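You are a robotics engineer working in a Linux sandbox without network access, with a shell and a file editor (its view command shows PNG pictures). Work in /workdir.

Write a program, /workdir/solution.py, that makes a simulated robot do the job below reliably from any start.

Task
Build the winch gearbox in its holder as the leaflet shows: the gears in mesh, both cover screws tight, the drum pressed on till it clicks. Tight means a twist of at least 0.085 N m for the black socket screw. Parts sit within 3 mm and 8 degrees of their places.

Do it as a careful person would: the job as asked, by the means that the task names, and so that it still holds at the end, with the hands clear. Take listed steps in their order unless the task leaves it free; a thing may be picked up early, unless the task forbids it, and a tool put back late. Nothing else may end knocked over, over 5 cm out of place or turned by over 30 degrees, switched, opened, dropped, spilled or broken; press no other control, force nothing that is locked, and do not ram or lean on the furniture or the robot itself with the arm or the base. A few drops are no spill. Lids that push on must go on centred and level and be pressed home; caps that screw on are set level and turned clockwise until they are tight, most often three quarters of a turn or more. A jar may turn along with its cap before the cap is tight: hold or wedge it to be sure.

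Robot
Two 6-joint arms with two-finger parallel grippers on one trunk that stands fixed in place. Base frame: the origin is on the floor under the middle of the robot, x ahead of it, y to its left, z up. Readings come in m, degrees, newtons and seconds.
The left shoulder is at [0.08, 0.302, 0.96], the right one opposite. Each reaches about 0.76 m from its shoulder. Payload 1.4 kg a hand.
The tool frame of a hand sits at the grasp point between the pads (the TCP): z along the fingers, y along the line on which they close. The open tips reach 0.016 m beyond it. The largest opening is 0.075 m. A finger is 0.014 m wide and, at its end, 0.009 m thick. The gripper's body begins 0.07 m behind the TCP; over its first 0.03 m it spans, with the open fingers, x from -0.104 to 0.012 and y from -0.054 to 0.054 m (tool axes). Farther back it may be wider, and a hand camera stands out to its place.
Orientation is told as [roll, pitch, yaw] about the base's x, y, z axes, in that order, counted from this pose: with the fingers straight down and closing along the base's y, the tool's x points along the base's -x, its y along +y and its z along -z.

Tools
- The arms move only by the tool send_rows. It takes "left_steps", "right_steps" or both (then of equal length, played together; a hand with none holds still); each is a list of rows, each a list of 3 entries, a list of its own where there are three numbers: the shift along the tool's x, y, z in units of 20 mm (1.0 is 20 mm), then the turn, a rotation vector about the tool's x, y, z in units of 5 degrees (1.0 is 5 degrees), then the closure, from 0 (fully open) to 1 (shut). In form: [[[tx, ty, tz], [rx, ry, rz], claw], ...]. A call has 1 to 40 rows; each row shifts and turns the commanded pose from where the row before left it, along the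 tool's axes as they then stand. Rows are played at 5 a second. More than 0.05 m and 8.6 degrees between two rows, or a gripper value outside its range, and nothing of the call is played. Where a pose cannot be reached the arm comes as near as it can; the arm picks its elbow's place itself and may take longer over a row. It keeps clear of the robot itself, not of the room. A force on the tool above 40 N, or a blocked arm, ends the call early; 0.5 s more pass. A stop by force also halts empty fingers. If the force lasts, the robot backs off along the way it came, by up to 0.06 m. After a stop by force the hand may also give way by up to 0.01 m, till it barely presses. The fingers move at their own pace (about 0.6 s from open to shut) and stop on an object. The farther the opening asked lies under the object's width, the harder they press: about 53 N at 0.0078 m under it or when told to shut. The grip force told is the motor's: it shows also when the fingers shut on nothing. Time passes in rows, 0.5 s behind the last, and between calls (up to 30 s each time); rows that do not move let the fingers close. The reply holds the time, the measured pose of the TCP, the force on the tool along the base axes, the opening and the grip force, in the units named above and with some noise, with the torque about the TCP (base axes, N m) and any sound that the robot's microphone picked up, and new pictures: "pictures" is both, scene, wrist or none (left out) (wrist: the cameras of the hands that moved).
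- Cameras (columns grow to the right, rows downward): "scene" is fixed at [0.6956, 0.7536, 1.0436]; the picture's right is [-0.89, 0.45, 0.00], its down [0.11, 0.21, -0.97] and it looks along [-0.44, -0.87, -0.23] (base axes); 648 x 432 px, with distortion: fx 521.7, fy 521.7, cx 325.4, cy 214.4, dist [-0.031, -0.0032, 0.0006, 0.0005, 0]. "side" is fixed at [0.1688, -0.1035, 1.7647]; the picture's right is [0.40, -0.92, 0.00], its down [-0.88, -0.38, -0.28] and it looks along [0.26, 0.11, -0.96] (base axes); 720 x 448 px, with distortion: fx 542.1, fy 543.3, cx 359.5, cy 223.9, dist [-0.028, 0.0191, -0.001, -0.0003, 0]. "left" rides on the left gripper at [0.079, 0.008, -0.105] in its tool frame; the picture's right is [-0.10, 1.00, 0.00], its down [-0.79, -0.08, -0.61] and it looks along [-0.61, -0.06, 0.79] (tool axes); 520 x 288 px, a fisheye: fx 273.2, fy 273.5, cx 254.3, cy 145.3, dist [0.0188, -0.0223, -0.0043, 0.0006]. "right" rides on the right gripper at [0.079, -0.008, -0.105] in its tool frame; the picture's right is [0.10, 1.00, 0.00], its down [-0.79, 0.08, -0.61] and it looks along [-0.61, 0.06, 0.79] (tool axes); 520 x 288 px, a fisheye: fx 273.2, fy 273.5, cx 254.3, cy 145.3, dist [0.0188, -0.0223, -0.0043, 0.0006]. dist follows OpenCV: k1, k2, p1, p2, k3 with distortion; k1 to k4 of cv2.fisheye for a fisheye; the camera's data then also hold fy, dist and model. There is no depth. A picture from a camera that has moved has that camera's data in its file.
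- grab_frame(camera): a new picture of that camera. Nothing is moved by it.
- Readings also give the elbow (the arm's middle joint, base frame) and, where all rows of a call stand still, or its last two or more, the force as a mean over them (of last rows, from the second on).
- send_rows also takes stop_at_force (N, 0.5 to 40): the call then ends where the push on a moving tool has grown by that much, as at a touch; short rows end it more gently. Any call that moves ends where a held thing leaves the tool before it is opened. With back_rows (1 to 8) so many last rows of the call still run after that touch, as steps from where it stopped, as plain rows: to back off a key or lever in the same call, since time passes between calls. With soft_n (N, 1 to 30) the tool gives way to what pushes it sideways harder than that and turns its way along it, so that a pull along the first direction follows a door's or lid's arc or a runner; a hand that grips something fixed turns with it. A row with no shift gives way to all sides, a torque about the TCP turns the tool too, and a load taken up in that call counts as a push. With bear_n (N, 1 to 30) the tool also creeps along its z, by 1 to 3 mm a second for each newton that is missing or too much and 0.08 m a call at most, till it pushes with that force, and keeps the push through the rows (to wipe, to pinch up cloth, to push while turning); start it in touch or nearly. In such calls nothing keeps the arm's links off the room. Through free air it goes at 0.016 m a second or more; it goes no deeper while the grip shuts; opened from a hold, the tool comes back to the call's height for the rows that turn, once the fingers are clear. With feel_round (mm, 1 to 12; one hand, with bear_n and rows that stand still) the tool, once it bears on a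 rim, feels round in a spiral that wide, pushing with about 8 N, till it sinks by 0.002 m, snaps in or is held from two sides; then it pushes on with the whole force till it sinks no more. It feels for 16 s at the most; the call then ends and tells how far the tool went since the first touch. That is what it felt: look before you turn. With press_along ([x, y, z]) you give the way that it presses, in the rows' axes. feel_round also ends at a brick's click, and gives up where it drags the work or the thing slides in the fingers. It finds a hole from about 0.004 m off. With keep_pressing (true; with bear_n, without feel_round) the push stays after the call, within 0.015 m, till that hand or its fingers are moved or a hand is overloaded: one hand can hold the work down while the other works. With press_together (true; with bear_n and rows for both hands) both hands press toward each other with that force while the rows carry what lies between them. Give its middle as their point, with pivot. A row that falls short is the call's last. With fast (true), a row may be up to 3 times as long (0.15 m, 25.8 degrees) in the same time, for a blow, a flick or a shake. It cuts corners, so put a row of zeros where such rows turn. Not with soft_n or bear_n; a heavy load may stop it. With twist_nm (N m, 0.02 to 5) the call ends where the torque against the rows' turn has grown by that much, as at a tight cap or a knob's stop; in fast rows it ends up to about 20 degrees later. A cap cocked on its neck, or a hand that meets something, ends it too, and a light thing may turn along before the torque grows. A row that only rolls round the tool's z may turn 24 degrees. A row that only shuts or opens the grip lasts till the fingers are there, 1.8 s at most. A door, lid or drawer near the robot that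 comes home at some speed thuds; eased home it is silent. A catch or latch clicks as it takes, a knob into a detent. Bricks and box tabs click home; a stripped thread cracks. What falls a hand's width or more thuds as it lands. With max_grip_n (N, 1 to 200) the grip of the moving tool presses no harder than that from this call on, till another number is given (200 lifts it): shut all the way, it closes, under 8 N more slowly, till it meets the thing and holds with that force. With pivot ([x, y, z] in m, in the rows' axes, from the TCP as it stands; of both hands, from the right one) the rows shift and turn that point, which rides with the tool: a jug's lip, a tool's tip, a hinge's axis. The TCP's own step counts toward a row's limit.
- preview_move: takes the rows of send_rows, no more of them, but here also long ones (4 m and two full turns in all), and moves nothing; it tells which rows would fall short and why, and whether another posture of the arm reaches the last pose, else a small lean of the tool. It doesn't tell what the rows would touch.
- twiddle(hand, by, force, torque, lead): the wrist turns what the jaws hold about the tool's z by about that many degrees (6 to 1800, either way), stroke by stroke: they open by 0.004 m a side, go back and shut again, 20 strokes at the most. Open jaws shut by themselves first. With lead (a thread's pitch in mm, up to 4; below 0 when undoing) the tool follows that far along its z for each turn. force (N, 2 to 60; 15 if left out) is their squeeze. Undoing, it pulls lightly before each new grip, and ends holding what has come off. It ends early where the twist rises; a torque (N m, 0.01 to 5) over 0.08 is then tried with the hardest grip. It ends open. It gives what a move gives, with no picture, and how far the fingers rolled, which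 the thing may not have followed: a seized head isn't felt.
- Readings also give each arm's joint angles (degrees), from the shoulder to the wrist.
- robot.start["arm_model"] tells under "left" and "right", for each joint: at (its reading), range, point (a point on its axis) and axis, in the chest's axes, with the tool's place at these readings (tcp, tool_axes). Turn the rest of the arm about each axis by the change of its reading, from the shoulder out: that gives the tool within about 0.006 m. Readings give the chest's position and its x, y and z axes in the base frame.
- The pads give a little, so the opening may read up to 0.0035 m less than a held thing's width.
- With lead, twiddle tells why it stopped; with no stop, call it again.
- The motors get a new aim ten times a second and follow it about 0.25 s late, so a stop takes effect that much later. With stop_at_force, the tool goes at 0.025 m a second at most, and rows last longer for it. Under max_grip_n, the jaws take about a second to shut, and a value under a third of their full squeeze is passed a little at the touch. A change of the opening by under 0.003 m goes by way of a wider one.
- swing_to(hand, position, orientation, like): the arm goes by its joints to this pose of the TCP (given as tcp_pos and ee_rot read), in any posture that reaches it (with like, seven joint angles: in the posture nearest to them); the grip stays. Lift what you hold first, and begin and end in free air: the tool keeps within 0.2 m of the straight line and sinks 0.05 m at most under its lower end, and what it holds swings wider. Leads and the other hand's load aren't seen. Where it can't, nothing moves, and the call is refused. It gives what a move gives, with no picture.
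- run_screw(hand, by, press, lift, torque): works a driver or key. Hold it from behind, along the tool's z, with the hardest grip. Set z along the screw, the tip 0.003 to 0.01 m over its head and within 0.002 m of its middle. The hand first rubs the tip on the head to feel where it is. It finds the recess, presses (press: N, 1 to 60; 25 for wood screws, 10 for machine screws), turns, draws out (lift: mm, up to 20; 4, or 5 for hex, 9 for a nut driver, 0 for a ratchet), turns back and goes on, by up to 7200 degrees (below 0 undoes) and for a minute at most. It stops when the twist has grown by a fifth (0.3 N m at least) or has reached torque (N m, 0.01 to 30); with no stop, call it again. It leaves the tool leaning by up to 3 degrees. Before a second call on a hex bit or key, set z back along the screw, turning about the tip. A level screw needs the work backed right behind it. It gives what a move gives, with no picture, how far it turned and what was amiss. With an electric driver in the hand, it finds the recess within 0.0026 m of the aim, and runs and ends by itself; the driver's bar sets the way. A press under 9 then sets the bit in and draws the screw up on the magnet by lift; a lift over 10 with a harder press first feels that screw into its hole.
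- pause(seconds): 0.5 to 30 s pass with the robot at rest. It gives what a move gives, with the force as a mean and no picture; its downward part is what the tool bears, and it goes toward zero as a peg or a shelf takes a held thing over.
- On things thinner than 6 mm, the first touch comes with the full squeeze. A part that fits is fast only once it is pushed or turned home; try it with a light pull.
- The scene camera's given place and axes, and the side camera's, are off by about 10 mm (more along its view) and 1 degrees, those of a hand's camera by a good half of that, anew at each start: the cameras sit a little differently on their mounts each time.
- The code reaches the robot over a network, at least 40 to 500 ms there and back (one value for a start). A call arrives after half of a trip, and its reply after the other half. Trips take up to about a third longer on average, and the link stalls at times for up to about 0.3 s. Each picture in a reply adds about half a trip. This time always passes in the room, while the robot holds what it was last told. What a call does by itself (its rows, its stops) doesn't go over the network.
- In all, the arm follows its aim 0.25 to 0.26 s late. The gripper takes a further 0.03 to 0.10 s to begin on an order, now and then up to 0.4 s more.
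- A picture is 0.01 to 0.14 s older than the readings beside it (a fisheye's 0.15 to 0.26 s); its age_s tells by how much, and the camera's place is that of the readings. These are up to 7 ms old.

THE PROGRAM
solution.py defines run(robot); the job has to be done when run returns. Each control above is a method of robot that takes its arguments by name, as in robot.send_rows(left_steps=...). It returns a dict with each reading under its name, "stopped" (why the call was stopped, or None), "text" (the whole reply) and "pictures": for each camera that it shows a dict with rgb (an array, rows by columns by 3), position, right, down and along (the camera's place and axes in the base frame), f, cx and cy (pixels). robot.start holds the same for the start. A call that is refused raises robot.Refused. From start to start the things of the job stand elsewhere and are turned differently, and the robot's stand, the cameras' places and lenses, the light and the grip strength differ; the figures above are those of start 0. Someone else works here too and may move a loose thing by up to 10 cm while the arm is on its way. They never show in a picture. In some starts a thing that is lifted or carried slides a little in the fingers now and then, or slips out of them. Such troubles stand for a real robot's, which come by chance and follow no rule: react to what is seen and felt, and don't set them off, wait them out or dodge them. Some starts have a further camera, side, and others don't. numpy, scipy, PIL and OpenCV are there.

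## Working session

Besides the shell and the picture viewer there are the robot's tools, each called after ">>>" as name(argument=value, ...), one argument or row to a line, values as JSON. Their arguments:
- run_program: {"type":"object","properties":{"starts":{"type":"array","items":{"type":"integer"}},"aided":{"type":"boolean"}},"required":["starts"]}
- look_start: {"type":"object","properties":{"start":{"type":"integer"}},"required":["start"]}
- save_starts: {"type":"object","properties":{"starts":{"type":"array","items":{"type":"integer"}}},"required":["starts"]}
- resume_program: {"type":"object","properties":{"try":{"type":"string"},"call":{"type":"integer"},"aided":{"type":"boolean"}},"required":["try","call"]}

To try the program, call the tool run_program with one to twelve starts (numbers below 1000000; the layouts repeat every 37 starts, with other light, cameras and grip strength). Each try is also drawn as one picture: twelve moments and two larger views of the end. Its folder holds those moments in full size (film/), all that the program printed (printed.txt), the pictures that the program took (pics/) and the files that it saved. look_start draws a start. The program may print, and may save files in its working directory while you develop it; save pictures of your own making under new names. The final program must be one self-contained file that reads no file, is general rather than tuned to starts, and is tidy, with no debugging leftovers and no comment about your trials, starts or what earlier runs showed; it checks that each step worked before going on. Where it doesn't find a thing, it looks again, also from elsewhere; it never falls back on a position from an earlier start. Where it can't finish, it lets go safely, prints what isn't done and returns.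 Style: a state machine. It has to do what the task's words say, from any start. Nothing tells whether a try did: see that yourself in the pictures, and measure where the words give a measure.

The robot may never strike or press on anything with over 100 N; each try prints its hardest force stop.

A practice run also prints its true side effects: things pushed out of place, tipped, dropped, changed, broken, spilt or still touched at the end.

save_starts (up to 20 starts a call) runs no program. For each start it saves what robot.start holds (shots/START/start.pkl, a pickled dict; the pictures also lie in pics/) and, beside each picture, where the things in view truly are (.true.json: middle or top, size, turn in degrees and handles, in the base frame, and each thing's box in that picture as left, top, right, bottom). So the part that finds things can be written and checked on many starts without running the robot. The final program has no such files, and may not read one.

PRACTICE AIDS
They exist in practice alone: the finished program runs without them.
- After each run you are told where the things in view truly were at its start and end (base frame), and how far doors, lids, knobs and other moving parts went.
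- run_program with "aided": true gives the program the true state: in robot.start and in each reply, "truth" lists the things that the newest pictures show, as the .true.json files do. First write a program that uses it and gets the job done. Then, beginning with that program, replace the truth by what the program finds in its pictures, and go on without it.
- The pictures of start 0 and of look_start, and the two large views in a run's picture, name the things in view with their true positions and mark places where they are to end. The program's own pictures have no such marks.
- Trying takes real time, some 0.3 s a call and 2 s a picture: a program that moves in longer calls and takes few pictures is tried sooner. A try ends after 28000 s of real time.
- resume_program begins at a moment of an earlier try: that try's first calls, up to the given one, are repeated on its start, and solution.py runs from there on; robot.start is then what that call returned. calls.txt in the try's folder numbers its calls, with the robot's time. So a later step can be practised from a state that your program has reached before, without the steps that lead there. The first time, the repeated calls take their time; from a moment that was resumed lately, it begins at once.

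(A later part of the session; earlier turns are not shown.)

```bash
cd /workdir; cat src/h_job.py
```

```text
# --------------------------------------------------------------------------
# The job
# --------------------------------------------------------------------------

# Views as (x, y, z, yaw, tilt) for the left hand, mirrored for the right. The first are for
# finding the case; in the survey, x and y count from the case.
OVERVIEWS = ((0.25, 0.02, 0.92, -15, -10), (0.33, 0.06, 0.88, -15, -10), (0.36, 0.0, 0.92, -40, 0),
             (0.28, 0.12, 0.92, -10, -10))
SURVEY = ((-0.11, 0.06, 0.88, -10, -15), (0.01, 0.06, 0.87, -15, -10), (0.13, 0.11, 0.88, -15, 15),
          (0.14, 0.25, 0.88, 25, 5), (0.09, 0.32, 0.87, -60, -15), (0.0, 0.20, 0.87, 30, -15),
          (-0.10, 0.25, 0.88, 0, -15))
# Each new survey is made from a little elsewhere.
ELSEWHERE = ((0, 0, 0, 0, 0), (0.05, -0.04, 0, 15, 0), (0.02, 0.04, 0, -15, 0), (0.07, 0, 0, -8, 5),
             (-0.01, -0.03, 0, 8, -5))
PARK = (0.24, 0.43, 0.95, 0, 0)

# For the parts that can catch on a neighbour a little over their seat: the degrees over which
# to vary their turn, and the way along the case that leads away from that neighbour.
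CATCHES = {'orange gear': (12, 1), 'pinion': (36, 1), 'blue gear': (12, -1), 'cover': (2, 0)}
WIDE = ('orange gear', 'blue gear', 'drum')     # these hide the case when they are close over it
SEATED = 2.5 * MM                           # how far over its seat a part may seem to stop
PECK = 3.5 * MM                             # how far past a level the hand aims to try whether a part passes
SCREW_HOME = 38 * MM                        # the height of a tight screw's foot
RUN_DOWN = 1300                             # degrees from a screw's first thread to its seat
STARTED = 300                               # degrees after which its thread holds it
TIGHT = 0.13                                # N m, with room for the errors of the reading
MOST_PRESS = 26                             # N on the drum
MOST_TOUCHES = 24                           # in one search for a hole
MOST_TROUBLES = 8                           # in one step
MOST_PLANS = 20                             # in one step


def view_of(arm, view, origin=(0.0, 0.0)):
    x, y, z, yaw, tilt = view
    side = SIDE[arm.hand]
    place = [max(origin[0] + x, 0.22), origin[1] + side * y, z]
    return within_reach(arm, Pose(place, attitude(side * yaw, tilt)), EASY)


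class Job:
    """The state machine: each state is a method that returns the next state."""

    def __init__(self, robot):
        self.robot = robot
        self.arms = [Arm(robot, hand) for hand in HANDS]
        self.arm = self.arms[1]
        self.bench = Bench()
        self.todo = list(LEAFLET)
        self.plan = None
        self.thing = None           # the part that is being worked on
        self.held = None            # the pose of the part in the hand, in the tool frame
        self.origin = None          # the pose from which that part was taken
        self.target = None          # the pose in which it is about to enter
        self.under = None           # the seat that was under it when it slipped out
        self.stroke = None          # the headings from and to which the hand turns a screw
        self.lightly = True         # whether the joints' friction lets the hand feel a light touch
        self.elsewhere = itertools.cycle(ELSEWHERE)
        self.troubles = self.plans = 0

    def run(self):
        state = self.orient
        while state:
            try:
                state = state()
            except (Trouble, self.robot.Refused) as trouble:
                print(f'{state.__name__}: {trouble}')
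                self.troubles += 1
                state = None if state == self.finish else self.recover if self.troubles < MOST_TROUBLES else self.finish
        for step in self.todo:
            print(f'not done: {step.work} the {step.kind}')

    # ---- moving ----

    def use(self, arm):
        """Makes this the working arm, with the other one out of its way."""
        if arm is not self.arm:
            self.go_toward(view_of(self.arm, PARK))
            self.arm = arm

    def way_to(self, goal, margin=EASY):
        """Poses that take the hand up, over everything, and down to a goal."""
        arm, start = self.arm, self.arm.pose
        skin = gripper_skin(round(max(arm.width, OPENING * (1 - arm.claw)), 2))
        if self.held:
            skin = np.r_[skin, self.held @ self.thing.shape.skin()]
        over = way_over(arm, start, arm.beside(goal).shifted(UP * 0.015), self.bench.relief(), skin, margin)
        rise, fall = way_up(arm, start, over[0].p[2]), way_up(arm, goal, over[-1].p[2])
        return rise[1:] + over + [arm.beside(pose) for pose in fall[:1:-1]] + fall[1::-1]

    def go_toward(self, goal):
        """Whether the hand gets to a goal. Where friction or a joint's end leaves it short, it sets out again."""
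        arm = self.arm
        for margin in (EASY, 1.5 * EASY, 2.5 * EASY):
            stopped = arm.move(*self.way_to(goal, margin), step=0.04, learn=0.4)
            if stopped:
                raise Trouble(stopped)
            if norm(arm.pose.p - goal.p) < 0.015 and angle_between(arm.pose.R, goal.R) < 5:
                return True
        return False

    def travel(self, goal):
        if not self.go_toward(goal):
            raise Trouble('the hand did not get to its place')

    def descend(self, pose):
        """Takes the open fingers down to a pose under them."""
        over = pose.shifted(UP * np.clip(self.arm.pose.p[2] - pose.p[2] - 2 * MM, 3 * MM, 0.02))
        if self.arm.move(over, pose, step=4 * MM, learn=0.7, stop_at_force=18):
            raise Trouble(f'the hand met something on the way down to the {self.thing.kind}')

    def rise(self, height):
        self.arm.shift(UP * height, step=4 * MM)

    @property
    def part(self):
        """The pose of the part in the hand."""
        return self.arm.pose @ self.held

    @property
    def height(self):
        """How high over the table the foot of the part in the hand is."""
        return self.part.p[2] - TABLE

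    @property
    def width(self):
        """How wide the thing is where it is gripped."""
        return (self.plan or GRIPS['screw']).width

    def holding(self, pose, height):
        """The tool's pose with the held part on the upright line of a pose, at this height."""
        return Pose(at(pose.p, TABLE + height), pose.R) @ self.held.inv()

    def hop(self, height):
        """Lifts the held part straight to this height, and brings it onto the target's line there."""
        self.arm.move(self.holding(self.part, height), self.holding(self.target, height), step=3 * MM)

    def hover(self, level):
        """Brings the held part onto the target's line from its side, a little over a level."""
        top = self.holding(self.target, level + 9 * MM)
        self.arm.move(self.holding(self.part, max(self.height, level + 9 * MM)), self.arm.beside(top),
                      self.arm.beside(top).shifted(-UP * MM), top.shifted(-UP * 2 * MM), top.shifted(-UP * 5 * MM),
                      step=3 * MM, learn=0.4)

    def sink(self, level, rim=None, past=6 * MM):
        """Lowers the held part, aiming a little past a level; whether it was stopped there, on the rim or elsewhere.

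        The joints' friction can feel like a touch, so a stop at another height is tried more firmly.
        """
        for count in range(5):
            before = self.height
            stopped = self.arm.touch(before - level + past, 8 if self.lightly and not count else 12)
            self.check_grip()
            stuck = count and self.height > before - MM
            if count and not stuck:
                self.lightly = False
            if stuck or not stopped or self.height < level + SEATED or (rim and abs(self.height - rim) < 2 * MM):
                break
        return stopped

    def passes(self, level, unloaded=np.inf):
        """Whether the held part gets under a level. If it stops there, it bears too lightly to tip a shaft.

        That it bears shows in the force, which is unloaded without, or in the hand's sliding aside.
        """
        start = self.part.p

        def bears():
            return self.arm.force[2] > unloaded + 3 or norm((self.part.p - start)[:2]) > 2.5 * MM

        def under():
            return self.height < level - PECK / 2

        if not (under() or self.sink(level, past=PECK) or under() or bears()):
            self.arm.touch(PECK / 2, 8)
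        return under() and not bears()

    def feel_over(self, point, over, under, opening):
        """How high over a point the fingertips meet something, feeling from so far over it to so far under it."""
        arm, over = self.arm, over + 4 * MM
        home = tips_at(point, attitude(arm.pose.yaw, np.clip(arm.pose.tilt, -7, 10)))
        self.rise(max(home.p[2] + over - arm.pose.p[2], MM))
        arm.set_opening(opening)
        self.travel(home.shifted(UP * (over + 6 * MM)))
        arm.look()
        self.descend(home.shifted(UP * over))
        for force in (7, 12):
            arm.touch(arm.pose.p[2] - home.p[2] + under + 3.5 * MM, force)
            height = arm.pose.p[2] - home.p[2]
            self.rise(6 * MM)
            if height < SEATED:
                break
        return height

    def close_on(self):
        """Grips the thing, and works out how it sits in the hand."""
        arm, before = self.arm, self.arm.reading()
        arm.set_opening(0, max_grip_n=200)
        self.check_grip()
        arm.look()
        self.held = between_pads(self.thing, arm.correction.true(before.toward(arm.reading(), 0.6)))

    def check_grip(self):
        if abs(self.arm.width + 1.5 * MM - self.width) > 2.8 * MM:
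            raise Trouble(f'the fingers stand {self.arm.width / MM:.0f} mm apart on the {self.thing.kind}')

    def let_go(self):
        self.arm.set_opening(self.width + LET_GO)
        self.held = None

    # ---- seeing ----

    def see_thing(self, shot, doubt):
        """Measures the thing where it's thought to be, give or take doubt millimetres."""
        thing = self.thing
        if thing.in_block:
            measured = self.see_block(shot)
            pose, share, _ = shaft_fit(shot, thing.pose, 1 if measured else doubt)
            pose, there = thing.pose if measured else pose, share > 0.4
        else:
            spread = freedom((0, 0, 2 * (thing.kind == 'cover' or not thing.upright)), (doubt, doubt, 0))
            pose, share = align(shot, thing.shape.outline, thing.pose, spread)
            if share < 0.6 and thing.kind != 'cover':
                other = align(shot, thing.shape.outline, centred(shot, thing).pose, spread, 2)
                pose, share = other if other[1] > share + 0.05 else (pose, share)
            colour = Thing(thing.kind, pose).likeness(shot)[0]
            there = share > 0.65 or share + colour > (1 if thing.kind == 'cover' else 0.75)
        if there:
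            thing.pose = pose
        elif not thing.examined:
            raise Trouble(f'the {thing.kind} is not where it was')

    def see_block(self, shot):
        """Measures the block, whose holes tell best where the shafts' feet are; whether it could."""
        bench, pivot = self.bench, Pose(self.thing.pose.p)
        starts = [pivot @ Pose([0, 0, 0], spin(yaw)) @ pivot.inv() @ bench.block for yaw in (-6, -3, 0, 3, 6)]
        pose, share = max((align(shot, block_outline, start, freedom((0, 0, 1.5), (2, 2, 0)), 2) for start in starts),
                          key=lambda fit: fit[1])
        if share > 0.45:
            for shaft in bench.loose:
                if shaft.in_block:
                    shaft.pose = Pose(pose @ (bench.block.inv() @ shaft.pose.p))
            bench.block = pose
        return share > 0.45

    def see_case(self, shot):
        pose, share = align(shot, case_outline, self.bench.case, freedom((0, 0, 0.5), (0.7, 0.7, 0)), 2)
        if share > 0.4:
            self.bench.case = pose

    def views_from(self, poses):
        """Pictures from these poses, with the fingers open."""
        self.arm.claw, shots = 0.0, []
        for pose in poses:
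            self.go_toward(pose)
            shots.append(self.arm.look())
        return [shot for shot in shots if shot.located] or shots

    def calibrate(self, pictures):
        """Finds the camera's place on the hand and the arm's errors; gives the located pictures."""
        arm = self.arm
        arm.mount = camera_on_tool(pictures, arm.nominal, arm.width)
        arm.correction = Correction(arm.hand)
        shots = [arm.look(picture) for picture in pictures]
        if self.bench.case:
            arm.correction.shift_base(max(SQUARES, key=lambda shift: agreement(
                shots, [self.bench.case.shifted(-shift) @ solid for solid in CASE_SOLIDS], PURPLE)))
        return [arm.look(picture) for picture in pictures]

    # ---- states: finding things ----

    def orient(self):
        """Looks for the case from above."""
        self.use(self.arms[0])
        pictures = [self.arm.snap()]
        for view in OVERVIEWS:
            self.go_toward(view_of(self.arm, view))
            pictures.append(self.arm.snap())
            if len(pictures) > 2:
                self.bench.case = find_case(self.calibrate(pictures[::-1]))
                if self.bench.case:
                    return self.survey
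        raise Trouble('the case is not in view')

    def survey(self):
        """Looks over the whole table with both hands."""
        shots, relief = [], self.bench.relief()
        views = np.add(SURVEY, next(self.elsewhere))
        for arm in sorted(self.arms, key=lambda arm: arm is not self.arm):
            self.use(arm)
            arm.claw = 0.0
            pictures = []
            for view in views:
                pose = view_of(arm, view, self.bench.case.p)
                self.go_toward(pose.shifted(UP * max(0, relief.lift(pose @ gripper_skin(OPENING)) + 0.012)))
                pictures.append(arm.snap())
            shots += [arm.look(picture) for picture in pictures] if self.bench.block else self.calibrate(pictures)
        if not self.bench.fitted:
            self.bench.case = find_case(shots) or self.bench.case
        self.bench.read(shots, [step.kind for step in self.todo if step.work == 'fit'])
        return self.choose

    def search(self):
        """Looks around the place where the thing was last. If that was over its seat, it may have dropped in."""
        bench, thing, shots = self.bench, self.thing, []
        seat, self.under = self.under, None
        poses = plan_search(self.arm, bench, bench.relief([thing]), thing.pose.p)
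        for _ in range(2):
            shots += self.views_from(itertools.islice(poses, 3))
            if found := bench.find_again(shots, thing, seat):
                break
        if found:
            dropped_in = seat and thing.upright and norm((thing.pose.p - seat.p)[:2]) < 3 * MM
        else:
            dropped_in = seat and thing.kind not in ON_SHAFT
        if dropped_in:
< truncated lines 316-368 >
...barred.append(grasp)
            return self.choose
        self.travel(over)
        shot = self.arm.look()
        if plan.blind:
            return self.grip
        if thing.kind == 'cover':
            thing.pose = refit_cover([shot], thing.pose, 0.1)
        self.see_thing(shot, 2.5)
        if norm(thing.pose.p - before.p) < 6 * MM and angle_between(thing.pose.R, before.R) < 6:
            return self.grip
        return self.examine if thing.kind == 'cover' and not thing.examined else self.choose

    def grip(self):
        plan, thing = self.plan, self.thing
        self.descend(plan.grasp().shifted(UP * 7 * MM))
        shot = self.arm.look()
        if not plan.blind:
            self.see_thing(shot, 1)
        self.descend(plan.grasp())
        self.close_on()
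        self.bench.loose.remove(thing)
        self.origin, self.arm.clicked = thing.pose, False
        return self.carry

    def carry(self):
        """Brings the part over its place."""
        step, self.target = self.plan.step, self.plan.goal
        self.lightly = True
        clear = 0.015 if step is None else step.entry - step.seat + (0.028 if step.kind in WIDE else 0.015)
        self.travel(within_reach(self.arm, self.target.shifted(UP * clear) @ self.held.inv()))
        self.check_grip()
        if step is None:
            return self.set_down
        self.see_case(self.arm.look())
        self.target = Pose(self.bench.case @ at((0, step.place), 0),
                           self.bench.case.R if step.kind == 'cover' else self.target.R)
        return self.thread

    def set_down(self):
        """Leaves the part on the mat."""
        thing, level = self.thing, self.plan.goal.p[2] - TABLE
        self.sink(level)
        if self.height > level + 8 * MM:
            raise Trouble(f'the {thing.kind} did not get down to the mat')
        left = Thing(thing.kind, self.part)
        thing.pose, thing.examined = left.rested().pose, False
        self.let_go()
        self.bench.loose.append(thing)
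        return self.choose if left.upright and not self.troubles else self.examine

    def thread(self):
        """Finds the hole or the shaft with light touches, each beside those that missed."""
        step = self.plan.step
        lean = self.bench.leans.get(OUT if step.kind == 'cover' else step.place, np.zeros(3))
        middle, proud = self.target.shifted(lean), 0.0
        hunt = Hunt(self.arm.pose.yaw, (1 + 0.3 * self.troubles) * MM)
        for _ in range(MOST_TOUCHES):
            self.target = middle.shifted(hunt.best())
            self.hover(step.entry + max(proud, 0))
            self.arm.look()
            poised, unloaded = self.part, self.arm.force[2]
            if not hunt.promising(poised.p - middle.p):
                continue
            if step.kind in ON_SHAFT:
                entered = self.passes(step.entry, unloaded) and self.passes(step.entry - 4.5 * MM, unloaded)
            else:
                self.sink(step.seat, step.entry)
                entered = self.height < (step.entry - 7.5 * MM if step.kind in SHAFTS else step.seat + SEATED)
            touched = self.part
            if entered or step.kind == 'bush' and self.twist_in():
                self.target = self.target.shifted(-lean)
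                if norm(lean) > 1.2 * MM:
                    self.arm.shift(-lean - UP * MM)
                return self.press if step.kind == 'drum' else self.seat
            hunt.missed(poised.toward(touched, 0.35 if step.kind in ON_SHAFT else 0.8).p - middle.p)
            before, proud = proud, touched.p[2] - TABLE - step.entry
            if min(before, proud) > SEATED:     # the part has slid in the fingers
                self.held = self.arm.pose.inv() @ self.part.shifted(-UP * min(before, proud))
                proud = 0.0
        raise Trouble(f'the {step.kind} does not go in')

    def twist_in(self):
        """Presses a bush on the rim of its bore, turning it to and fro; whether it has entered."""
        inside = self.plan.step.entry - 3.4 * MM
        if self.height > inside:
            self.arm.wiggle(self.part.p, [7, 14, 7, 0, -7, -14, -7, 0], 4.5 * MM)
        return self.height < inside

    def seat(self):
        """Lowers the part to its seat. One that catches, as on its mate's teeth, is lifted and turned a little."""
        step, first = self.plan.step, self.target
        pitch, away = CATCHES.get(step.kind, (0, 0))
        found = at(first.p - self.bench.case @ at((0, step.place), 0), 0)
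        for misses in range(9 if pitch else 1 if step.kind == 'bush' else 4):
            if misses:
                self.target = Pose(first.p + self.bench.case.R[:, 1] * away * 0.7 * MM - found * (misses % 3) / 2,
                                   spin(wrap(misses * 0.382, 1) * pitch) @ first.R)
                self.hop(self.height + 5 * MM)
            high = self.height > step.seat + (SEATED if pitch else SEATED / 2)
            if high and (not pitch or self.passes(step.seat + 8 * MM)):
                self.sink(step.seat)
            if self.height < step.seat + SEATED:
                break
        return self.release

    def press(self):
        """Presses the drum on till it clicks."""
        arm = self.arm
        self.sink(self.plan.step.seat)
        for _ in range(10):
            if arm.clicked or arm.force[2] > MOST_PRESS:
                break
            arm.shift(-UP * 2 * MM, step=MM, settle=2)
        return self.release

    def release(self):
        step, thing = self.plan.step, self.thing
        seated = self.height < step.seat + SEATED
        thing.pose = self.bench.seat_of(step)
        self.bench.leans.pop(OUT if step.kind == 'cover' else step.place, None)
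        self.let_go()
        self.bench.fitted.append(thing)
        return self.inspect if seated else self.feel

    def feel(self):
        """Presses with the fingertips on a part that may not be home, and so feels how high it stands."""
        step, thing = self.plan.step, self.thing
        thing.pose = self.bench.seat_of(step)
        slack = (7.5 if step.kind == 'screw' else 3.5) * MM
        proud = self.feel_over(thing.pose @ at((0, 0), thing.shape.height), step.entry - step.seat, slack,
                               min(GRIPS[step.kind].width - MM, 18 * MM) if step.kind in ON_SHAFT else 0)
        if proud < -slack:
            self.bench.fitted.remove(thing)
            raise Trouble(f'the {thing.kind} is not at its place')
        if proud < SEATED:
            return self.fasten
        thing.pose = thing.pose.shifted(UP * proud)
        return self.take_again

    def take_again(self):
        """Grips a part that stands too high, to seat it once more. A cocked bush has to stand on the mat first."""
        plan, thing, arm = self.plan, self.thing, self.arm
        self.troubles += 1
        if self.troubles >= MOST_TROUBLES:
            raise Trouble(f'the {thing.kind} does not go down to its seat')
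        plan.width = GRIPS[thing.kind].width
        arm.set_opening(plan.width + LET_GO)
        self.descend(grasp_of(thing, arm.pose.yaw - thing.pose.yaw, arm.pose.tilt))
        self.close_on()
        self.bench.fitted.remove(thing)
        self.target = thing.pose
        return {'drum': self.press, 'bush': self.put_aside}.get(thing.kind, self.seat)

    def inspect(self):
        """Sees whether the part and its shaft have stayed where they belong. In doubt, the fingers feel it."""
        thing, place = self.thing, self.plan.step.place
        self.rise(0.03)
        shot = self.arm.look()
        self.see_case(shot)
        share = align(shot, thing.shape.outline, thing.pose, freedom((1, 1, 0.5), (0.5, 0.5, 1)), 2)[1]
        if thing.kind in SHAFTS + ('spacer', 'blue gear'):
            top = self.bench.case @ Pose([0, place, SHAFT_TOPS[place]])
            lean, stands = shaft_top(shot, top)
            self.bench.leans[place] = 0.8 * lean * (stands > 0.35)
            if thing.kind in SHAFTS:
                share = stands
            elif stands < 0.3 and self.feel_over(top.p, 0, 5 * MM, 0) < -5 * MM:
                print(f'the shaft has toppled with the {thing.kind}')
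                return self.finish
        return self.fasten if max(share, thing.likeness(shot)[0]) > 0.3 else self.feel

    def fasten(self):
        return self.take_again if self.thing.kind == 'drum' and not self.arm.clicked else self.done

    # ---- states: turning a screw ----

    def reach_screw(self):
        """Sees the screw from both ends of a stroke, and puts the open fingers around its head."""
        step = self.todo[0]
        screw = self.thing = self.bench.at_place(step.place)[-1]
        arm, *self.stroke = plan_turning(self.arms, self.bench, screw)
        self.use(arm)
        arm.claw, fits = 1 - ROUND_HEAD / OPENING, []
        for yaw in self.stroke[::-1]:
            self.travel(head_grasp(screw.pose.p, yaw, 0.025))
            shot = arm.look()
            self.see_case(shot)
            screw.pose = self.bench.case @ Pose([0, step.place, SCREW_HOME + self.sticking_out()])
            fits.append(align(shot, above(screw.shape, 9 * MM), screw.pose, freedom((1, 1, 0), (1.5, 1.5, 0.3))))
        seen, share = max(fits, key=lambda fit: fit[1])
        if share < 0.35 and self.troubles > (0 if screw.turned < STARTED else 2):
            self.bench.fitted.remove(screw)
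            self.todo.insert(0, step._replace(work='fit'))
            screw.turned, self.stroke = 0.0, None
            return self.search
        beside = share > 0.5 and not screw.turned and norm(seen.p - screw.pose.p) > 1.5 * MM
        for over in (7 * MM, 0):
            self.descend(self.on_head(self.stroke[0], (seen if beside else screw.pose).p).shifted(UP * over))
        return self.run_down

    def sticking_out(self):
        """How far the head of the screw is over the cover, by the turns that it has had."""
        return 3 * MM * max(0.0, 1 - self.thing.turned / RUN_DOWN)

    def on_head(self, yaw, point=None):
        """The tool's pose with this heading and the fingertips around the head of the screw."""
        return head_grasp(self.thing.pose.p if point is None else point, yaw, 2.3 * MM + 0.6 * self.sticking_out())

    def run_down(self):
        """Turns the screw stroke by stroke, with a light grip on its head."""
        arm, screw, (first, last) = self.arm, self.thing, self.stroke
        starting = self.todo[0].work == 'start'
        while screw.turned < (STARTED if starting else RUN_DOWN):
            arm.move(self.on_head(last), opening=0, max_grip_n=15)
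            self.check_grip()
            screw.turned += first - last
            arm.move(self.on_head(first), opening=ROUND_HEAD, learn=0.4)
        return self.done if starting else self.tighten

    def tighten(self):
        """Twists the screw with the full grip, till two strokes have met the torque."""
        arm, (first, last), stops = self.arm, self.stroke, 0
        for _ in np.arange(0, RUN_DOWN, first - last):
            arm.move(self.on_head(first), opening=ROUND_HEAD, learn=0.4)
            arm.set_opening(0, max_grip_n=200)
            self.check_grip()
            stops += arm.twist(first - last, TIGHT)
            if stops == 2:
                arm.set_opening(ROUND_HEAD)
                return self.check_screw
        self.thing.turned = 0.0
        raise Trouble('the screw does not get tight')

    def check_screw(self):
        """Sees whether the head of the screw is down on the cover."""
        screw = self.thing
        self.rise(0.025)
        shot = self.arm.look()
        self.see_case(shot)
        screw.pose = self.bench.case @ Pose([0, self.todo[0].place, SCREW_HOME])
        pose, share = align(shot, above(screw.shape, 9 * MM), screw.pose, freedom((1, 1, 0), (0.3, 0.3, 2)))
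        if share > 0.4 and pose.p[2] > screw.pose.p[2] + 2 * MM and self.troubles < 2:
            screw.turned = STARTED
            raise Trouble('the head of the screw is not down')
        return self.done

    def done(self):
        self.todo.pop(0)
        self.troubles = self.plans = 0
        self.stroke = None
        return self.choose

    # ---- states: when something went wrong, and the end ----

    def recover(self):
        """Sees what there is in the hand and in the case, and where to go on from there."""
        plan, thing, arm = self.plan, self.thing, self.arm
        if not self.bench.case:
            return self.orient
        if self.stroke:
            arm.set_opening(ROUND_HEAD)
            return self.choose
        if thing is None or plan is None and self.troubles % 2:
            for arm in self.arms:
                arm.barred = []
            return self.survey
        if plan is None:
            return self.search
        if self.held and arm.width > plan.width - 4.5 * MM:
            if not plan.step:
                arm.barred.append(plan.goal @ self.held.inv())
            return self.carry if thing.kind in SHAFTS else self.put_aside
        carried, self.held = self.held and self.part, None
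        arm.set_opening(plan.opening)
        if carried:
            thing.pose = Pose(at(carried.p, TABLE))
            beside = norm((carried.p - plan.goal.p)[:2]) if plan.step else np.inf
            if beside < 6 * MM and carried.p[2] < TABLE + plan.step.entry - PECK:
                self.bench.fitted.append(thing)
                return self.feel
            self.under = self.bench.seat_of(plan.step) if beside < 0.02 else None
        elif thing in self.bench.fitted:
            self.bench.fitted.remove(thing)
            self.under = thing.pose = self.bench.seat_of(plan.step)
        elif thing in self.bench.loose:
            arm.barred.append(plan.grasp())
        return self.search

    def place_aside(self):
        """Where the part in the hand can be left: on the mat or where it came from, which suits the cover best."""
        plan, relief = self.plan, self.bench.relief()
        back = self.origin if plan_goal(plan, self.held, [self.origin], 0.02, relief)[0] > -np.inf else None
        if back and self.thing.kind == 'cover':
            return back
        return next(places_aside(plan, self.held, self.bench, relief), back)

    def put_aside(self):
        """Chooses a place for the part in the hand, so that it can be gripped anew."""
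        plan = self.plan
        self.thing.pose, plan.width = self.part, self.arm.width + 1.5 * MM
        if goal := self.place_aside():
            plan.goal, plan.step = goal, None
        return self.carry

    def finish(self):
        """Sets down what is still in the hand, and moves the hand away."""
        if self.held:
            if goal := self.place_aside():
                self.go_toward(within_reach(self.arm, goal.shifted(UP * 0.015) @ self.held.inv()))
            self.arm.touch(self.height, 8)
        if self.held or self.stroke:
            self.let_go()
        self.go_toward(view_of(self.arm, PARK))
        return None


def run(robot):
    Job(robot).run()
```

```bash
cd /workdir; cat src/g_plan.py
```

```text
# --------------------------------------------------------------------------
# How to take a part, where to put it, and the way there
# --------------------------------------------------------------------------

# A step of the leaflet: the work, the part, its place along the case, and the heights over the
# table at which its foot enters and at which it is seated. Both screws have to be in their
# threads before one of them clamps the cover.
Step = collections.namedtuple('Step', 'work kind place entry seat')
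LEAFLET = [Step(work, kind, place, entry * MM, seat * MM) for work, kind, place, entry, seat in (
    *(('fit', 'bush', place, 16, 8) for place in (IN, OUT, MID)),
    *(('fit', 'short shaft', place, 21.5, 7.5) for place in (IN, MID)),
    ('fit', 'long shaft', OUT, 21.5, 7.5),
    ('fit', 'spacer', OUT, 65.5, 21.5),
    ('fit', 'orange gear', MID, 50.5, 21.5),
    ('fit', 'pinion', IN, 50.5, 21.5),
    ('fit', 'blue gear', OUT, 65.5, 30.5),
    ('fit', 'cover', 0, 65.5, 42),
    *(('fit', 'screw', place, 48, 42) for place in SCREW_HOLES),
    ('start', 'screw', SCREW_HOLES[1], 48, 42),
    *(('tighten', 'screw', place, 48, 42) for place in SCREW_HOLES),
    ('fit', 'drum', OUT, 65.5, 52))]

# How far over a part's foot the fingertips end, its width there, and the least and the most
# that the fingers may lean when it is fitted.
Grip = collections.namedtuple('Grip', 'height width least most')
GRIPS = {kind: Grip(height * MM, width * MM, *leans) for kind, height, width, *leans in (
    ('bush', 7.7, 17, -15, 15), ('short shaft', 31, 6, -50, 50), ('long shaft', 46, 6, -50, 50),
    ('spacer', 2, 11, -4, 15), ('orange gear', 10.5, 18, -4, 15), ('pinion', 10.5, 11, -4, 15),
    ('blue gear', 2, 48, -4, 15), ('cover', 1, 54, -4, 15), ('screw', 10.7, 10, -15, 25), ('drum', 8, 30, -8, 15))}
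# The same for parts on their side or head, with the fingertips a little under that point of the axis.
LYING_GRIPS = {kind: Grip(height * MM, width * MM, -lean, lean) for kind, height, width, lean in (
    ('bush', 6.7, 17, 0), ('short shaft', 35, 6, 50), ('long shaft', 50, 6, 50), ('spacer', 1.5, 11, 0),
    ('pinion', 1.5, 18, 0), ('screw', 11.5, 10, 35), ('drum', 17, 30, 0))}
ON_SHAFT = ('spacer', 'orange gear', 'pinion', 'blue gear', 'cover', 'drum')
STEADY_TILT = 8                     # at about this lean, a load from below does not bend the wrist
TILTS = (STEADY_TILT, 12, 15, 20, 25, 30, 40, 47, 50), (4, 0, -4, -8, -14)
TRUNK_SHADE = 0.165                 # short of this x, the trunk is in a hand camera's view
EASY = 10 * MM                      # the reach to spare at poses that need not be exact
LET_GO = 7 * MM                     # how much wider than a part the fingers open to leave it
ROUND_HEAD = 20 * MM                # the opening with which they go round a screw's head


def lying(thing):
    return thing.lean > 45 and thing.kind in LYING_GRIPS


def grip_of(thing):
    return (LYING_GRIPS if lying(thing) else GRIPS)[thing.kind]


def grip_point(thing):
    """Where a part is gripped, in its own frame. The cover is held by the hole that meets its shaft first."""
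    return at((0, (OUT + 5 * MM) * (thing.kind == 'cover')), grip_of(thing).height)


def may_lean(thing, tilt):
    return grip_of(thing).least - 1 < tilt < grip_of(thing).most + 1


def grasp_of(thing, yaw, tilt, roll=0.0, shallow=False):
    """The tool's pose for gripping a thing, with the heading counted from the thing's own."""
    grip, slope = grip_of(thing), np.sin(np.radians(abs(roll)))
    point = thing.pose @ grip_point(thing)
    if lying(thing):
        point[2] = max(point[2] - (2 if shallow else 4.5) * MM, thing.underside + 0.3 * MM)
    else:
        point[2] = max(point[2], TABLE + 1.2 * MM + (grip.width / 2 + 14 * MM) * slope,
                       shallow * (thing.underside + thing.shape.height - 4.5 * MM))
    return tips_at(point, attitude(thing.pose.yaw + yaw, tilt, roll))


def between_pads(thing, tool):
    """The pose in the tool frame that a part takes once the pads have squeezed it."""
    held, point = tool.inv() @ thing.pose, grip_point(thing)
    R = held.R
    for k in (2, 1) if thing.kind == 'cover' else (2,):
        R = turn(cross(R[:, k], unit(R[:, k] * [1, 0, 1]))) @ R
    return Pose((held @ point) * [1, 0, 1] - R @ point, R)


def swivel(arm, pose):
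    """The tool's heading, counted from the direction in which the arm reaches out."""
    out = pose.p - arm_base(arm.hand)
    return wrap(pose.yaw - np.degrees(np.arctan2(out[1], out[0])))


def clear_view(arm, relief, pose, points):
    """To which of the points the camera has a clear line with the tool at this pose."""
    eye = pose @ arm.mount.p
    return relief.seen(eye, points) & (eye[0] > TRUNK_SHADE)


def rate(arm, relief, pose, widths, rise, sight):
    """How good a pose is by reach, room and the view of the points sight; -inf if impossible."""
    if abs(swivel(arm, pose)) > 125 or posture(arm.hand, pose)[2] < -0.025:
        return -np.inf
    if any(norm(pose.p - other.p) < 0.015 and angle_between(pose.R, other.R) < 20 for other in arm.barred):
        return -np.inf
    spare = arm.spare(pose, rise)
    room = relief.room(pose, *widths) if spare > 3 * MM else 0
    if not room:
        return -np.inf
    view = clear_view(arm, relief, pose.shifted(UP * rise / 2), sight).mean()
    across = max(0, -SIDE[arm.hand] * pose.p[1])
    return (min(spare / 0.03, 1) - (min(spare - 0.016, 0) / 0.008) ** 2 + min(np.log(room), 1.8) + 2 * view
            - (swivel(arm, pose) / 110) ** 2 / 2 - 5 * across)


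class Plan:
    """Which arm takes a thing and how, and the pose in which the thing is to be left."""

    def __init__(self, arm, thing, angles, opening):
        self.arm, self.thing, self.angles, self.opening = arm, thing, angles, opening
        self.width = grip_of(thing).width
        self.merit = self.goal = self.step = None
        self.blind = False          # whether the hand won't see the thing well as it takes it

    def grasp(self):
        return grasp_of(self.thing, *self.angles)

    def held(self):
        return between_pads(self.thing, self.grasp())

    def stretched(self):
        """Whether the arm is so nearly straight at the grasp that it is unsteady."""
        grasp = self.grasp()
        return self.arm.spare(grasp.shifted(0.022 * unit(at(grasp.p - arm_base(self.arm.hand), 0)))) < 0


def best(plans):
    return max((plan for plan in plans if plan and plan.merit > -np.inf), key=lambda plan: plan.merit, default=None)


def rim_of(thing):
    """Points around a thing where it is gripped."""
    return ring(grip_of(thing).width / 2, 0, 8)[0] + thing.pose @ np.maximum(grip_point(thing), (-1, -1, 3 * MM))


def sides_of(thing):
    """The headings, counted from its own, from which a thing has to be taken; only None if any will do."""
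    return (-90, 90) if thing.kind == 'cover' else (0, 180) if 8 < thing.lean < 172 else (None,)


def plan_grasp(arm, thing, relief, side, tilt, roll=0, askew=False, shallow=False):
    """The best way for this arm to take the thing from this side with this lean of the fingers, or None."""
    width, sight = grip_of(thing).width, rim_of(thing)
    if side is None:
        ways = [(yaw, 0) for yaw in range(-180, 180, 6 if askew else 12)]
    else:
        skews = (0,) if not askew else range(-25, 26, 5) if thing.kind == 'cover' else range(-45, 46, 15)
        ways = [(side + skew, abs(skew)) for skew in skews]
    for spread in (14 * MM, 8 * MM, 4 * MM)[:2 if thing.upright else 3]:
        plans = []
        for yaw, skew in ways:
            across = (width + 14 * MM * np.sin(np.radians(skew))) / np.cos(np.radians(skew))
            plan = Plan(arm, thing, (yaw, tilt, roll, shallow), min(across + spread, OPENING))
            grasp = plan.grasp()
            steady = grasp.R @ attitude(0, STEADY_TILT)[2]
            slant = np.degrees(np.arccos(np.clip(steady @ thing.pose.R[:, 2], -1, 1)))
            plan.merit = (rate(arm, relief, grasp, (width, plan.opening), 0.02, sight)
                          - 0.04 * (slant + skew + 2 * abs(roll)) - shallow + 50 * spread)
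            plans.append(plan)
        plan = best(plans)
        if plan:
            in_view = clear_view(arm, relief, plan.grasp().shifted(UP * 0.01), sight).mean()
            plan.blind = not thing.upright or in_view < 0.7
            return plan
    return None


def slide(arm, pose):
    """How far the joints let the hand slide outward at this pose, for each length that it is held back from sinking."""
    points, axes, _ = posture(arm.hand, pose)
    shoulder, wrist = (-cross(axes[k], pose.p - points[k])[2] for k in (1, 3))
    return 2.1 + 14 * wrist - 4 * shoulder


def plan_goal(plan, held, goals, rise, relief):
    """The merit and the pose of the best of these goals for a part that is held so."""
    arm, widths = plan.arm, (plan.width, plan.width + LET_GO)
    sight = ring(5 * MM, min(rise, 0.01), 8)[0] + goals[0].p
    goals = [goal for goal in goals if abs(swivel(arm, goal @ held.inv())) < 88] or goals
    return max(((rate(arm, relief, goal @ held.inv(), widths, rise, sight), goal) for goal in goals),
               key=lambda rated: rated[0])


def plan_fitting(arms, bench, thing, step, daring=False):
    """The best way to take a thing straight to its seat, or None. A daring one has little room or reach to spare."""
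    around = bench.relief([thing])
    within = bench.relief([thing] + bench.at_place(step.place))
    seats = [bench.case @ Pose([0, step.place, step.seat + 0.7 * MM], spin(yaw))
             for yaw in range(0, 360, 360 if thing.kind == 'cover' else 12)]
    if daring:
        around, within = around.daring(), within.daring()
    plans = []
    for arm, side, tilts in itertools.product(arms, sides_of(thing), TILTS):
        for tilt in (tilt for tilt in tilts if may_lean(thing, tilt - thing.lean)):
            plan = plan_grasp(arm, thing, around, side, tilt)
            if plan and (daring or not plan.stretched()) and may_lean(thing, (seats[0] @ plan.held().inv()).tilt):
                merit, plan.goal = plan_goal(plan, plan.held(), seats, step.entry - step.seat + 0.015, within)
                if thing.kind in ON_SHAFT + ('bush',):
                    merit -= 1.5 * abs(slide(arm, plan.goal @ plan.held().inv())) ** 1.5
                plan.merit, plan.step = plan.merit + merit, step
                if plan.merit > -np.inf and any(p.arm is arm and p.merit > plan.merit for p in plans):
                    break
                plans.append(plan)
    return best(plans)


def free_spots(bench, thing, relief):
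    """Some places on the mat with room for the thing and the fingers, the handiest first."""
    taken = (relief.layers[1][::2, ::2] > 0) | ~bench.mat
    free = cv2.distanceTransform(np.uint8(~taken), cv2.DIST_L2, 5)[::4, ::4] * CELL
    spots = CELLS[::4, ::4] + UP * TABLE
    need = min(thing.shape.radius, CASE_HALF[0]) + 0.012
    out = np.min([norm(spots[..., :2] - arm_base(hand)[:2]) for hand in HANDS], 0)
    handy = 0.4 if thing.upright else 0.5
    cost = 3 * abs(out - handy) + norm(spots - thing.pose.p) - 6 * np.minimum(free, need + 0.035)
    kept = []
    for spot in spots[free > need][np.argsort(cost[free > need])]:
        if len(kept) < 14 and all(norm(spot - other) > 0.03 for other in kept):
            kept.append(spot)
    return kept


def leaving(plan, held):
    """The pose over the origin in which to let go of a part, so that it rests as upright as it can."""
    width = plan.width + LET_GO

    def rated(R):
        part = Thing(plan.thing.kind, Pose([0, 0, 0], R)).on_level(0)
        drop = max(0, (headroom(width) - (part.pose @ held.inv() @ gripper_skin(width))[:, 2]).max() + 0.2 * MM)
        rest = part.rested().lean
        return rest + abs(part.lean - rest) + 3 * drop / MM, part.pose.shifted(UP * drop)

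    turns = [np.eye(3)] + [attitude(0, tilt) @ held.R for tilt in range(-50 if plan.thing.kind in SHAFTS else -28, 46)]
    return min(map(rated, turns), key=lambda option: option[0])[1]


def stands_up(thing, pose):
    return Thing(thing.kind, pose).rested().upright


def places_aside(plan, held, bench, relief):
    """Poses on free places of the mat in which to leave a part that is held so.

    One that stays on its side is turned with its foot away from the arm.
    """
    left, skin = leaving(plan, held), plan.thing.shape.skin()
    for spot in free_spots(bench, plan.thing, relief):
        goals = [Pose(spot + left.p, spin(yaw) @ left.R) for yaw in range(-180, 180, 15)]
        goals = [goal for goal in goals if relief.lift(goal @ skin) < 0.5 * MM
                 and (goal.R[2, 2] > 0.7 or goal.R[:2, 2] @ (spot - arm_base(plan.arm.hand))[:2] < 0.02)]
        if goals:
            merit, goal = plan_goal(plan, held, goals, 0.02, relief)
            if merit > -np.inf:
                yield goal


def plans_aside(arms, bench, thing):
    """Ways to set a thing down on a free place of the mat, with a few places for each of a few grasps."""
    relief = bench.relief([thing])
    straight = [(tilt,) for tilt in sum(TILTS, (-21,))]
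    askew = list(itertools.product((-20, -10, 20, 30, 40, 45, 50), (-10, -5, 0, 5, 10), [True]))
    shallow = [(tilt, 0, True, True) for tilt, in straight]
    for around, ways in ((relief, straight), (relief, askew), (relief.daring(), askew + shallow)):
        plans = filter(None, (plan_grasp(arm, thing, around, side, *way)
                              for arm in arms for side in sides_of(thing) for way in ways))
        tried = []
        for plan in sorted(plans, key=lambda plan: (not stands_up(thing, leaving(plan, plan.held())), -plan.merit)):
            grasp = plan.grasp()
            if len(tried) < 4 and all(arm is not plan.arm or angle_between(R, grasp.R) > 25 for arm, R in tried):
                tried.append((plan.arm, grasp.R))
                for plan.goal in itertools.islice(places_aside(plan, plan.held(), bench, relief), 6):
                    yield copy.copy(plan)


def plan_staging(arms, bench, thing, step):
    """A way to set a thing down where it can be taken up for its step; failing that, where it can be stood up."""
    def fits(bench, there):
        return plan_fitting(arms, bench, there, step)

    def rises(bench, there):
        return any(stands_up(there, plan.goal) for plan in itertools.islice(plans_aside(arms, bench, there), 1))

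    plans = []
    for suits in (fits,) if thing.upright else (fits, rises):
        for plan in plans[:] or itertools.islice(plans_aside(arms, bench, thing), 24):
            plans.append(plan)
            there = Thing(thing.kind, plan.goal).rested()
            if suits(bench.with_moved(thing, there), there):
                return plan
    return next((plan for plan in plans if not thing.upright and norm(plan.goal.p - thing.pose.p) > 0.05), None)


def plan_step(arms, bench, step):
    """The next thing to do for a step of the leaflet, or None."""
    things = bench.of_kind(step.kind)
    things = [thing for thing in things if covers(bench.case, HOLDER_HALF, thing.middle)] or things
    for rider in bench.loose if step.kind == 'cover' else ():
        if rider.underside > things[0].underside + MM and covers(things[0].pose, CASE_HALF + 8 * MM, rider.middle):
            return next(plans_aside(arms, bench, rider), None)
    reversible = [thing for thing in things if thing.kind in REVERSIBLE and not thing.upright]
    for planner in (plan_fitting, plan_staging, functools.partial(plan_fitting, daring=True)):
        for choice in (things, reversible):
            plan = best(planner(arms, bench, thing, step) for thing in choice)
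            if plan:
                return plan
            for thing in reversible:
                thing.reverse()
    return None


def framed(arm, pose, points, side=1.1):
    """Which of the points are in the camera's picture, and not behind the open fingers."""
    x, y, z = ((pose @ arm.mount).inv() @ points).T
    return (abs(x) < side * z) & (-0.42 * z < y) & (y < np.where(abs(x) < 0.12 * z, 0.25, -0.08) * z)


def viewpoints(arm, bench, relief, point):
    """Free poses from which the camera looks at a point, each after its merit. The mat's grid has to show as well."""
    ahead, grid = -swivel(arm, Pose(point)), CELLS[::10, ::10][bench.mat[::10, ::10]] + UP * MAT
    for yaw, tilt in itertools.product(range(-100, 101, 20), (0, -15, 20)):
        R = attitude(ahead + yaw, tilt)
        line_of_sight = R @ arm.mount.R @ unit(np.array([0, -0.22, 1]))
        for away in (0.18, 0.21, 0.25):
            place = point - line_of_sight * away - R @ arm.mount.p
            pose = within_reach(arm, Pose(np.maximum(place, (PORCH, -1, 0)), R), 2 * EASY)
            if (framed(arm, pose, point, 0.6) and arm.spare(pose) > 0
                    and relief.lift(pose @ gripper_skin(OPENING)) < -0.012):
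                squares = (framed(arm, pose, grid) & (norm(grid - pose.p) < 0.25)).sum()
                yield (min(squares / 25, 1.5) - 8 * norm(pose @ arm.mount.p - point) - (yaw / 110) ** 2 / 2
                       - 0.01 * abs(tilt) - 5 * max(0, -SIDE[arm.hand] * pose.p[1])), pose
                break


def plan_views(arms, bench, thing):
    """An arm, and two poses from which it has the thing in clear view from different sides."""
    relief, options = bench.relief([thing]), []
    for arm in arms:
        views = [(merit + 3 * clear_view(arm, relief, pose, rim_of(thing)).mean(), pose)
                 for merit, pose in viewpoints(arm, bench, relief, thing.middle)]
        options += [(a[0] + b[0] + min(abs(wrap(a[1].yaw - b[1].yaw)), 80) / 50, arm, [a[1], b[1]])
                    for a, b in itertools.combinations(views, 2)]
    if not options:
        raise Trouble(f'there is no view of the {thing.kind}')
    return max(options, key=lambda option: option[0])[1:]


def plan_search(arm, bench, relief, point):
    """Poses that show the table around a point, each one most of what those before have not."""
    spots = CELLS[::4, ::4][bench.table[::4, ::4] & (norm(CELLS[::4, ::4] - at(point, 0)) < 0.16)]
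    spots[:, 2] = relief.under(spots, 1) + 3 * MM
    odds = 1 / (1 + (norm((spots - point)[:, :2]) / 0.03) ** 3)
    views = [(merit, pose, (framed(arm, pose, spots) & clear_view(arm, relief, pose, spots))
              * np.minimum(1, (0.2 / norm(spots - pose @ arm.mount.p)) ** 2))
             for corner in CORNERS
             for merit, pose in viewpoints(arm, bench, relief, at(point[:2] + 0.03 * corner, TABLE))]
    while views:
        gains = [shown @ odds / (odds.sum() + 1e-9) + 0.08 * merit for merit, _, shown in views]
        _, pose, shown = views.pop(np.argmax(gains))
        odds *= 1 - 0.8 * shown
        yield pose


def within_reach(arm, pose, margin=4 * MM):
    """The pose, drawn toward the middle of the arm's range till it has this much to spare."""
    base = arm_base(arm.hand)
    middle = at(base + 0.33 * unit(unit(at(pose.p - base, 0)) + [0.5, 0, 0]), min(pose.p[2] + 0.02, TABLE + 0.14))
    for _ in range(12):
        lack = margin - arm.spare(pose)
        if lack < 0:
            break
        pose = pose.shifted(unit(middle - pose.p) * min(lack + 2 * MM, 0.03))
    return pose


def between(arm, start, goal):
    """Poses on the line from start to goal, between which the wrist turns the way that it can."""
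    turns = swivel(arm, start), swivel(arm, goal)
    leans = np.array([[start.tilt, start.roll], [goal.tilt, goal.roll]])
    count = 2 + int(max(norm(goal.p - start.p) / 0.035, norm(leans[1] - leans[0]) / 6,
                        (abs(turns[1] - turns[0]) + abs(wrap(goal.yaw - turns[1] - start.yaw + turns[0]))) / 9))
    for share in np.linspace(0, 1, count):
        point = start.p + (goal.p - start.p) * share
        yaw = turns[0] + (turns[1] - turns[0]) * share - swivel(arm, Pose(point))
        yield Pose(point, attitude(yaw, *(leans[0] + (leans[1] - leans[0]) * share)))


def way_over(arm, start, goal, relief, skin, margin):
    """Poses on a level way from over start to over goal, on which the skin clears everything.

    Close to the trunk the hand does not turn: it goes straight out from there, and straight in.
    """
    porches = [pose.shifted([max(0, PORCH - pose.p[0]) * (pose.p[2] < TRUNK[:, 2].max()), 0, 0])
               for pose in (start, goal)]
    course = [start, *between(arm, *porches), goal]
    level = TABLE
    for _ in range(3):
        poses = [within_reach(arm, Pose(at(pose.p, max(pose.p[2], level)), pose.R), margin) for pose in course]
        lacks = [relief.lift(pose @ skin) + 0.012 for pose in poses]
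        if max(lacks) < MM:
            break
        level = max(max(level, pose.p[2]) + lack for pose, lack in zip(poses, lacks) if lack > 0)
    return poses


def way_up(arm, pose, level):
    """Poses from this one up to a level, as straight as the arm's reach allows, in growing steps."""
    poses, step = [pose], 4 * MM
    while (height := pose.p[2] + step) < level:
        pose = Pose(at(poses[-1].p, height), pose.R)
        poses.append(within_reach(arm, pose))
        step = min(1.3 * step, 0.018)
    return poses


def head_grasp(point, yaw, gap=2.5 * MM):
    """The tool's pose for turning a screw at this point by its head, with the fingertips so far over the cover."""
    return Pose(at(point, TABLE + POST_TOP + Cover.height + gap + HEEL[2]), attitude(yaw, 0))


def plan_turning(arms, bench, screw):
    """The arm, and the headings from and to which its upright fingers can turn a screw clockwise."""
    relief, widths = bench.relief([screw]), (GRIPS['screw'].width, ROUND_HEAD + 2 * MM)
    point = head_grasp(screw.pose.p, 0).p
    yaws, options = np.arange(-130, 131, 10), []
    for arm in arms:
        ahead = -swivel(arm, Pose(point))
        merits = [rate(arm, relief, head_grasp(point, ahead + yaw), widths, 0.02, point[None]) for yaw in yaws]
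        options += [(min(merits[k:k + count]) + 0.5 * count, arm, ahead + yaws[k + count - 1], ahead + yaws[k])
                    for count in range(4, 14) for k in range(len(yaws) - count + 1)]
    merit, *plan = max(options, key=lambda option: option[0])
    if merit == -np.inf:
        raise Trouble('there is no room to turn the screw')
    return plan


class Hunt:
    """Where a hole may lie around its measured place, given where a part did not go in."""
    SPOTS = np.stack(np.meshgrid(*[np.arange(-16, 17) * 0.25 * MM] * 2, [0], indexing='ij'), -1)[:, :, 0]
    CAPTURE = 0.9 * MM

    def __init__(self, yaw, doubt):
        """The pads centre a part from the sides, so there is more doubt along the heading yaw."""
        local = self.SPOTS @ spin(yaw) / doubt
        self.odds = np.exp(-norm(local / (1, 0.7, 1)) ** 2 / 2) + 0.08 * np.exp(-norm(local / (2.5, 1.5, 1)) ** 2 / 2)

    def missed(self, offset):
        self.odds *= 1 - 0.85 * np.exp(-(norm(self.SPOTS - at(offset, 0)) / self.CAPTURE) ** 4)

    def chances(self):
        return cv2.GaussianBlur(self.odds, (0, 0), 2.4).ravel()

    def best(self):
        return self.SPOTS.reshape(-1, 3)[self.chances().argmax()]

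    def promising(self, offset):
        away, chances = norm(self.SPOTS - at(offset, 0)).ravel(), self.chances()
        return away.min() < MM and chances[away.argmin()] > 0.45 * chances.max()
```

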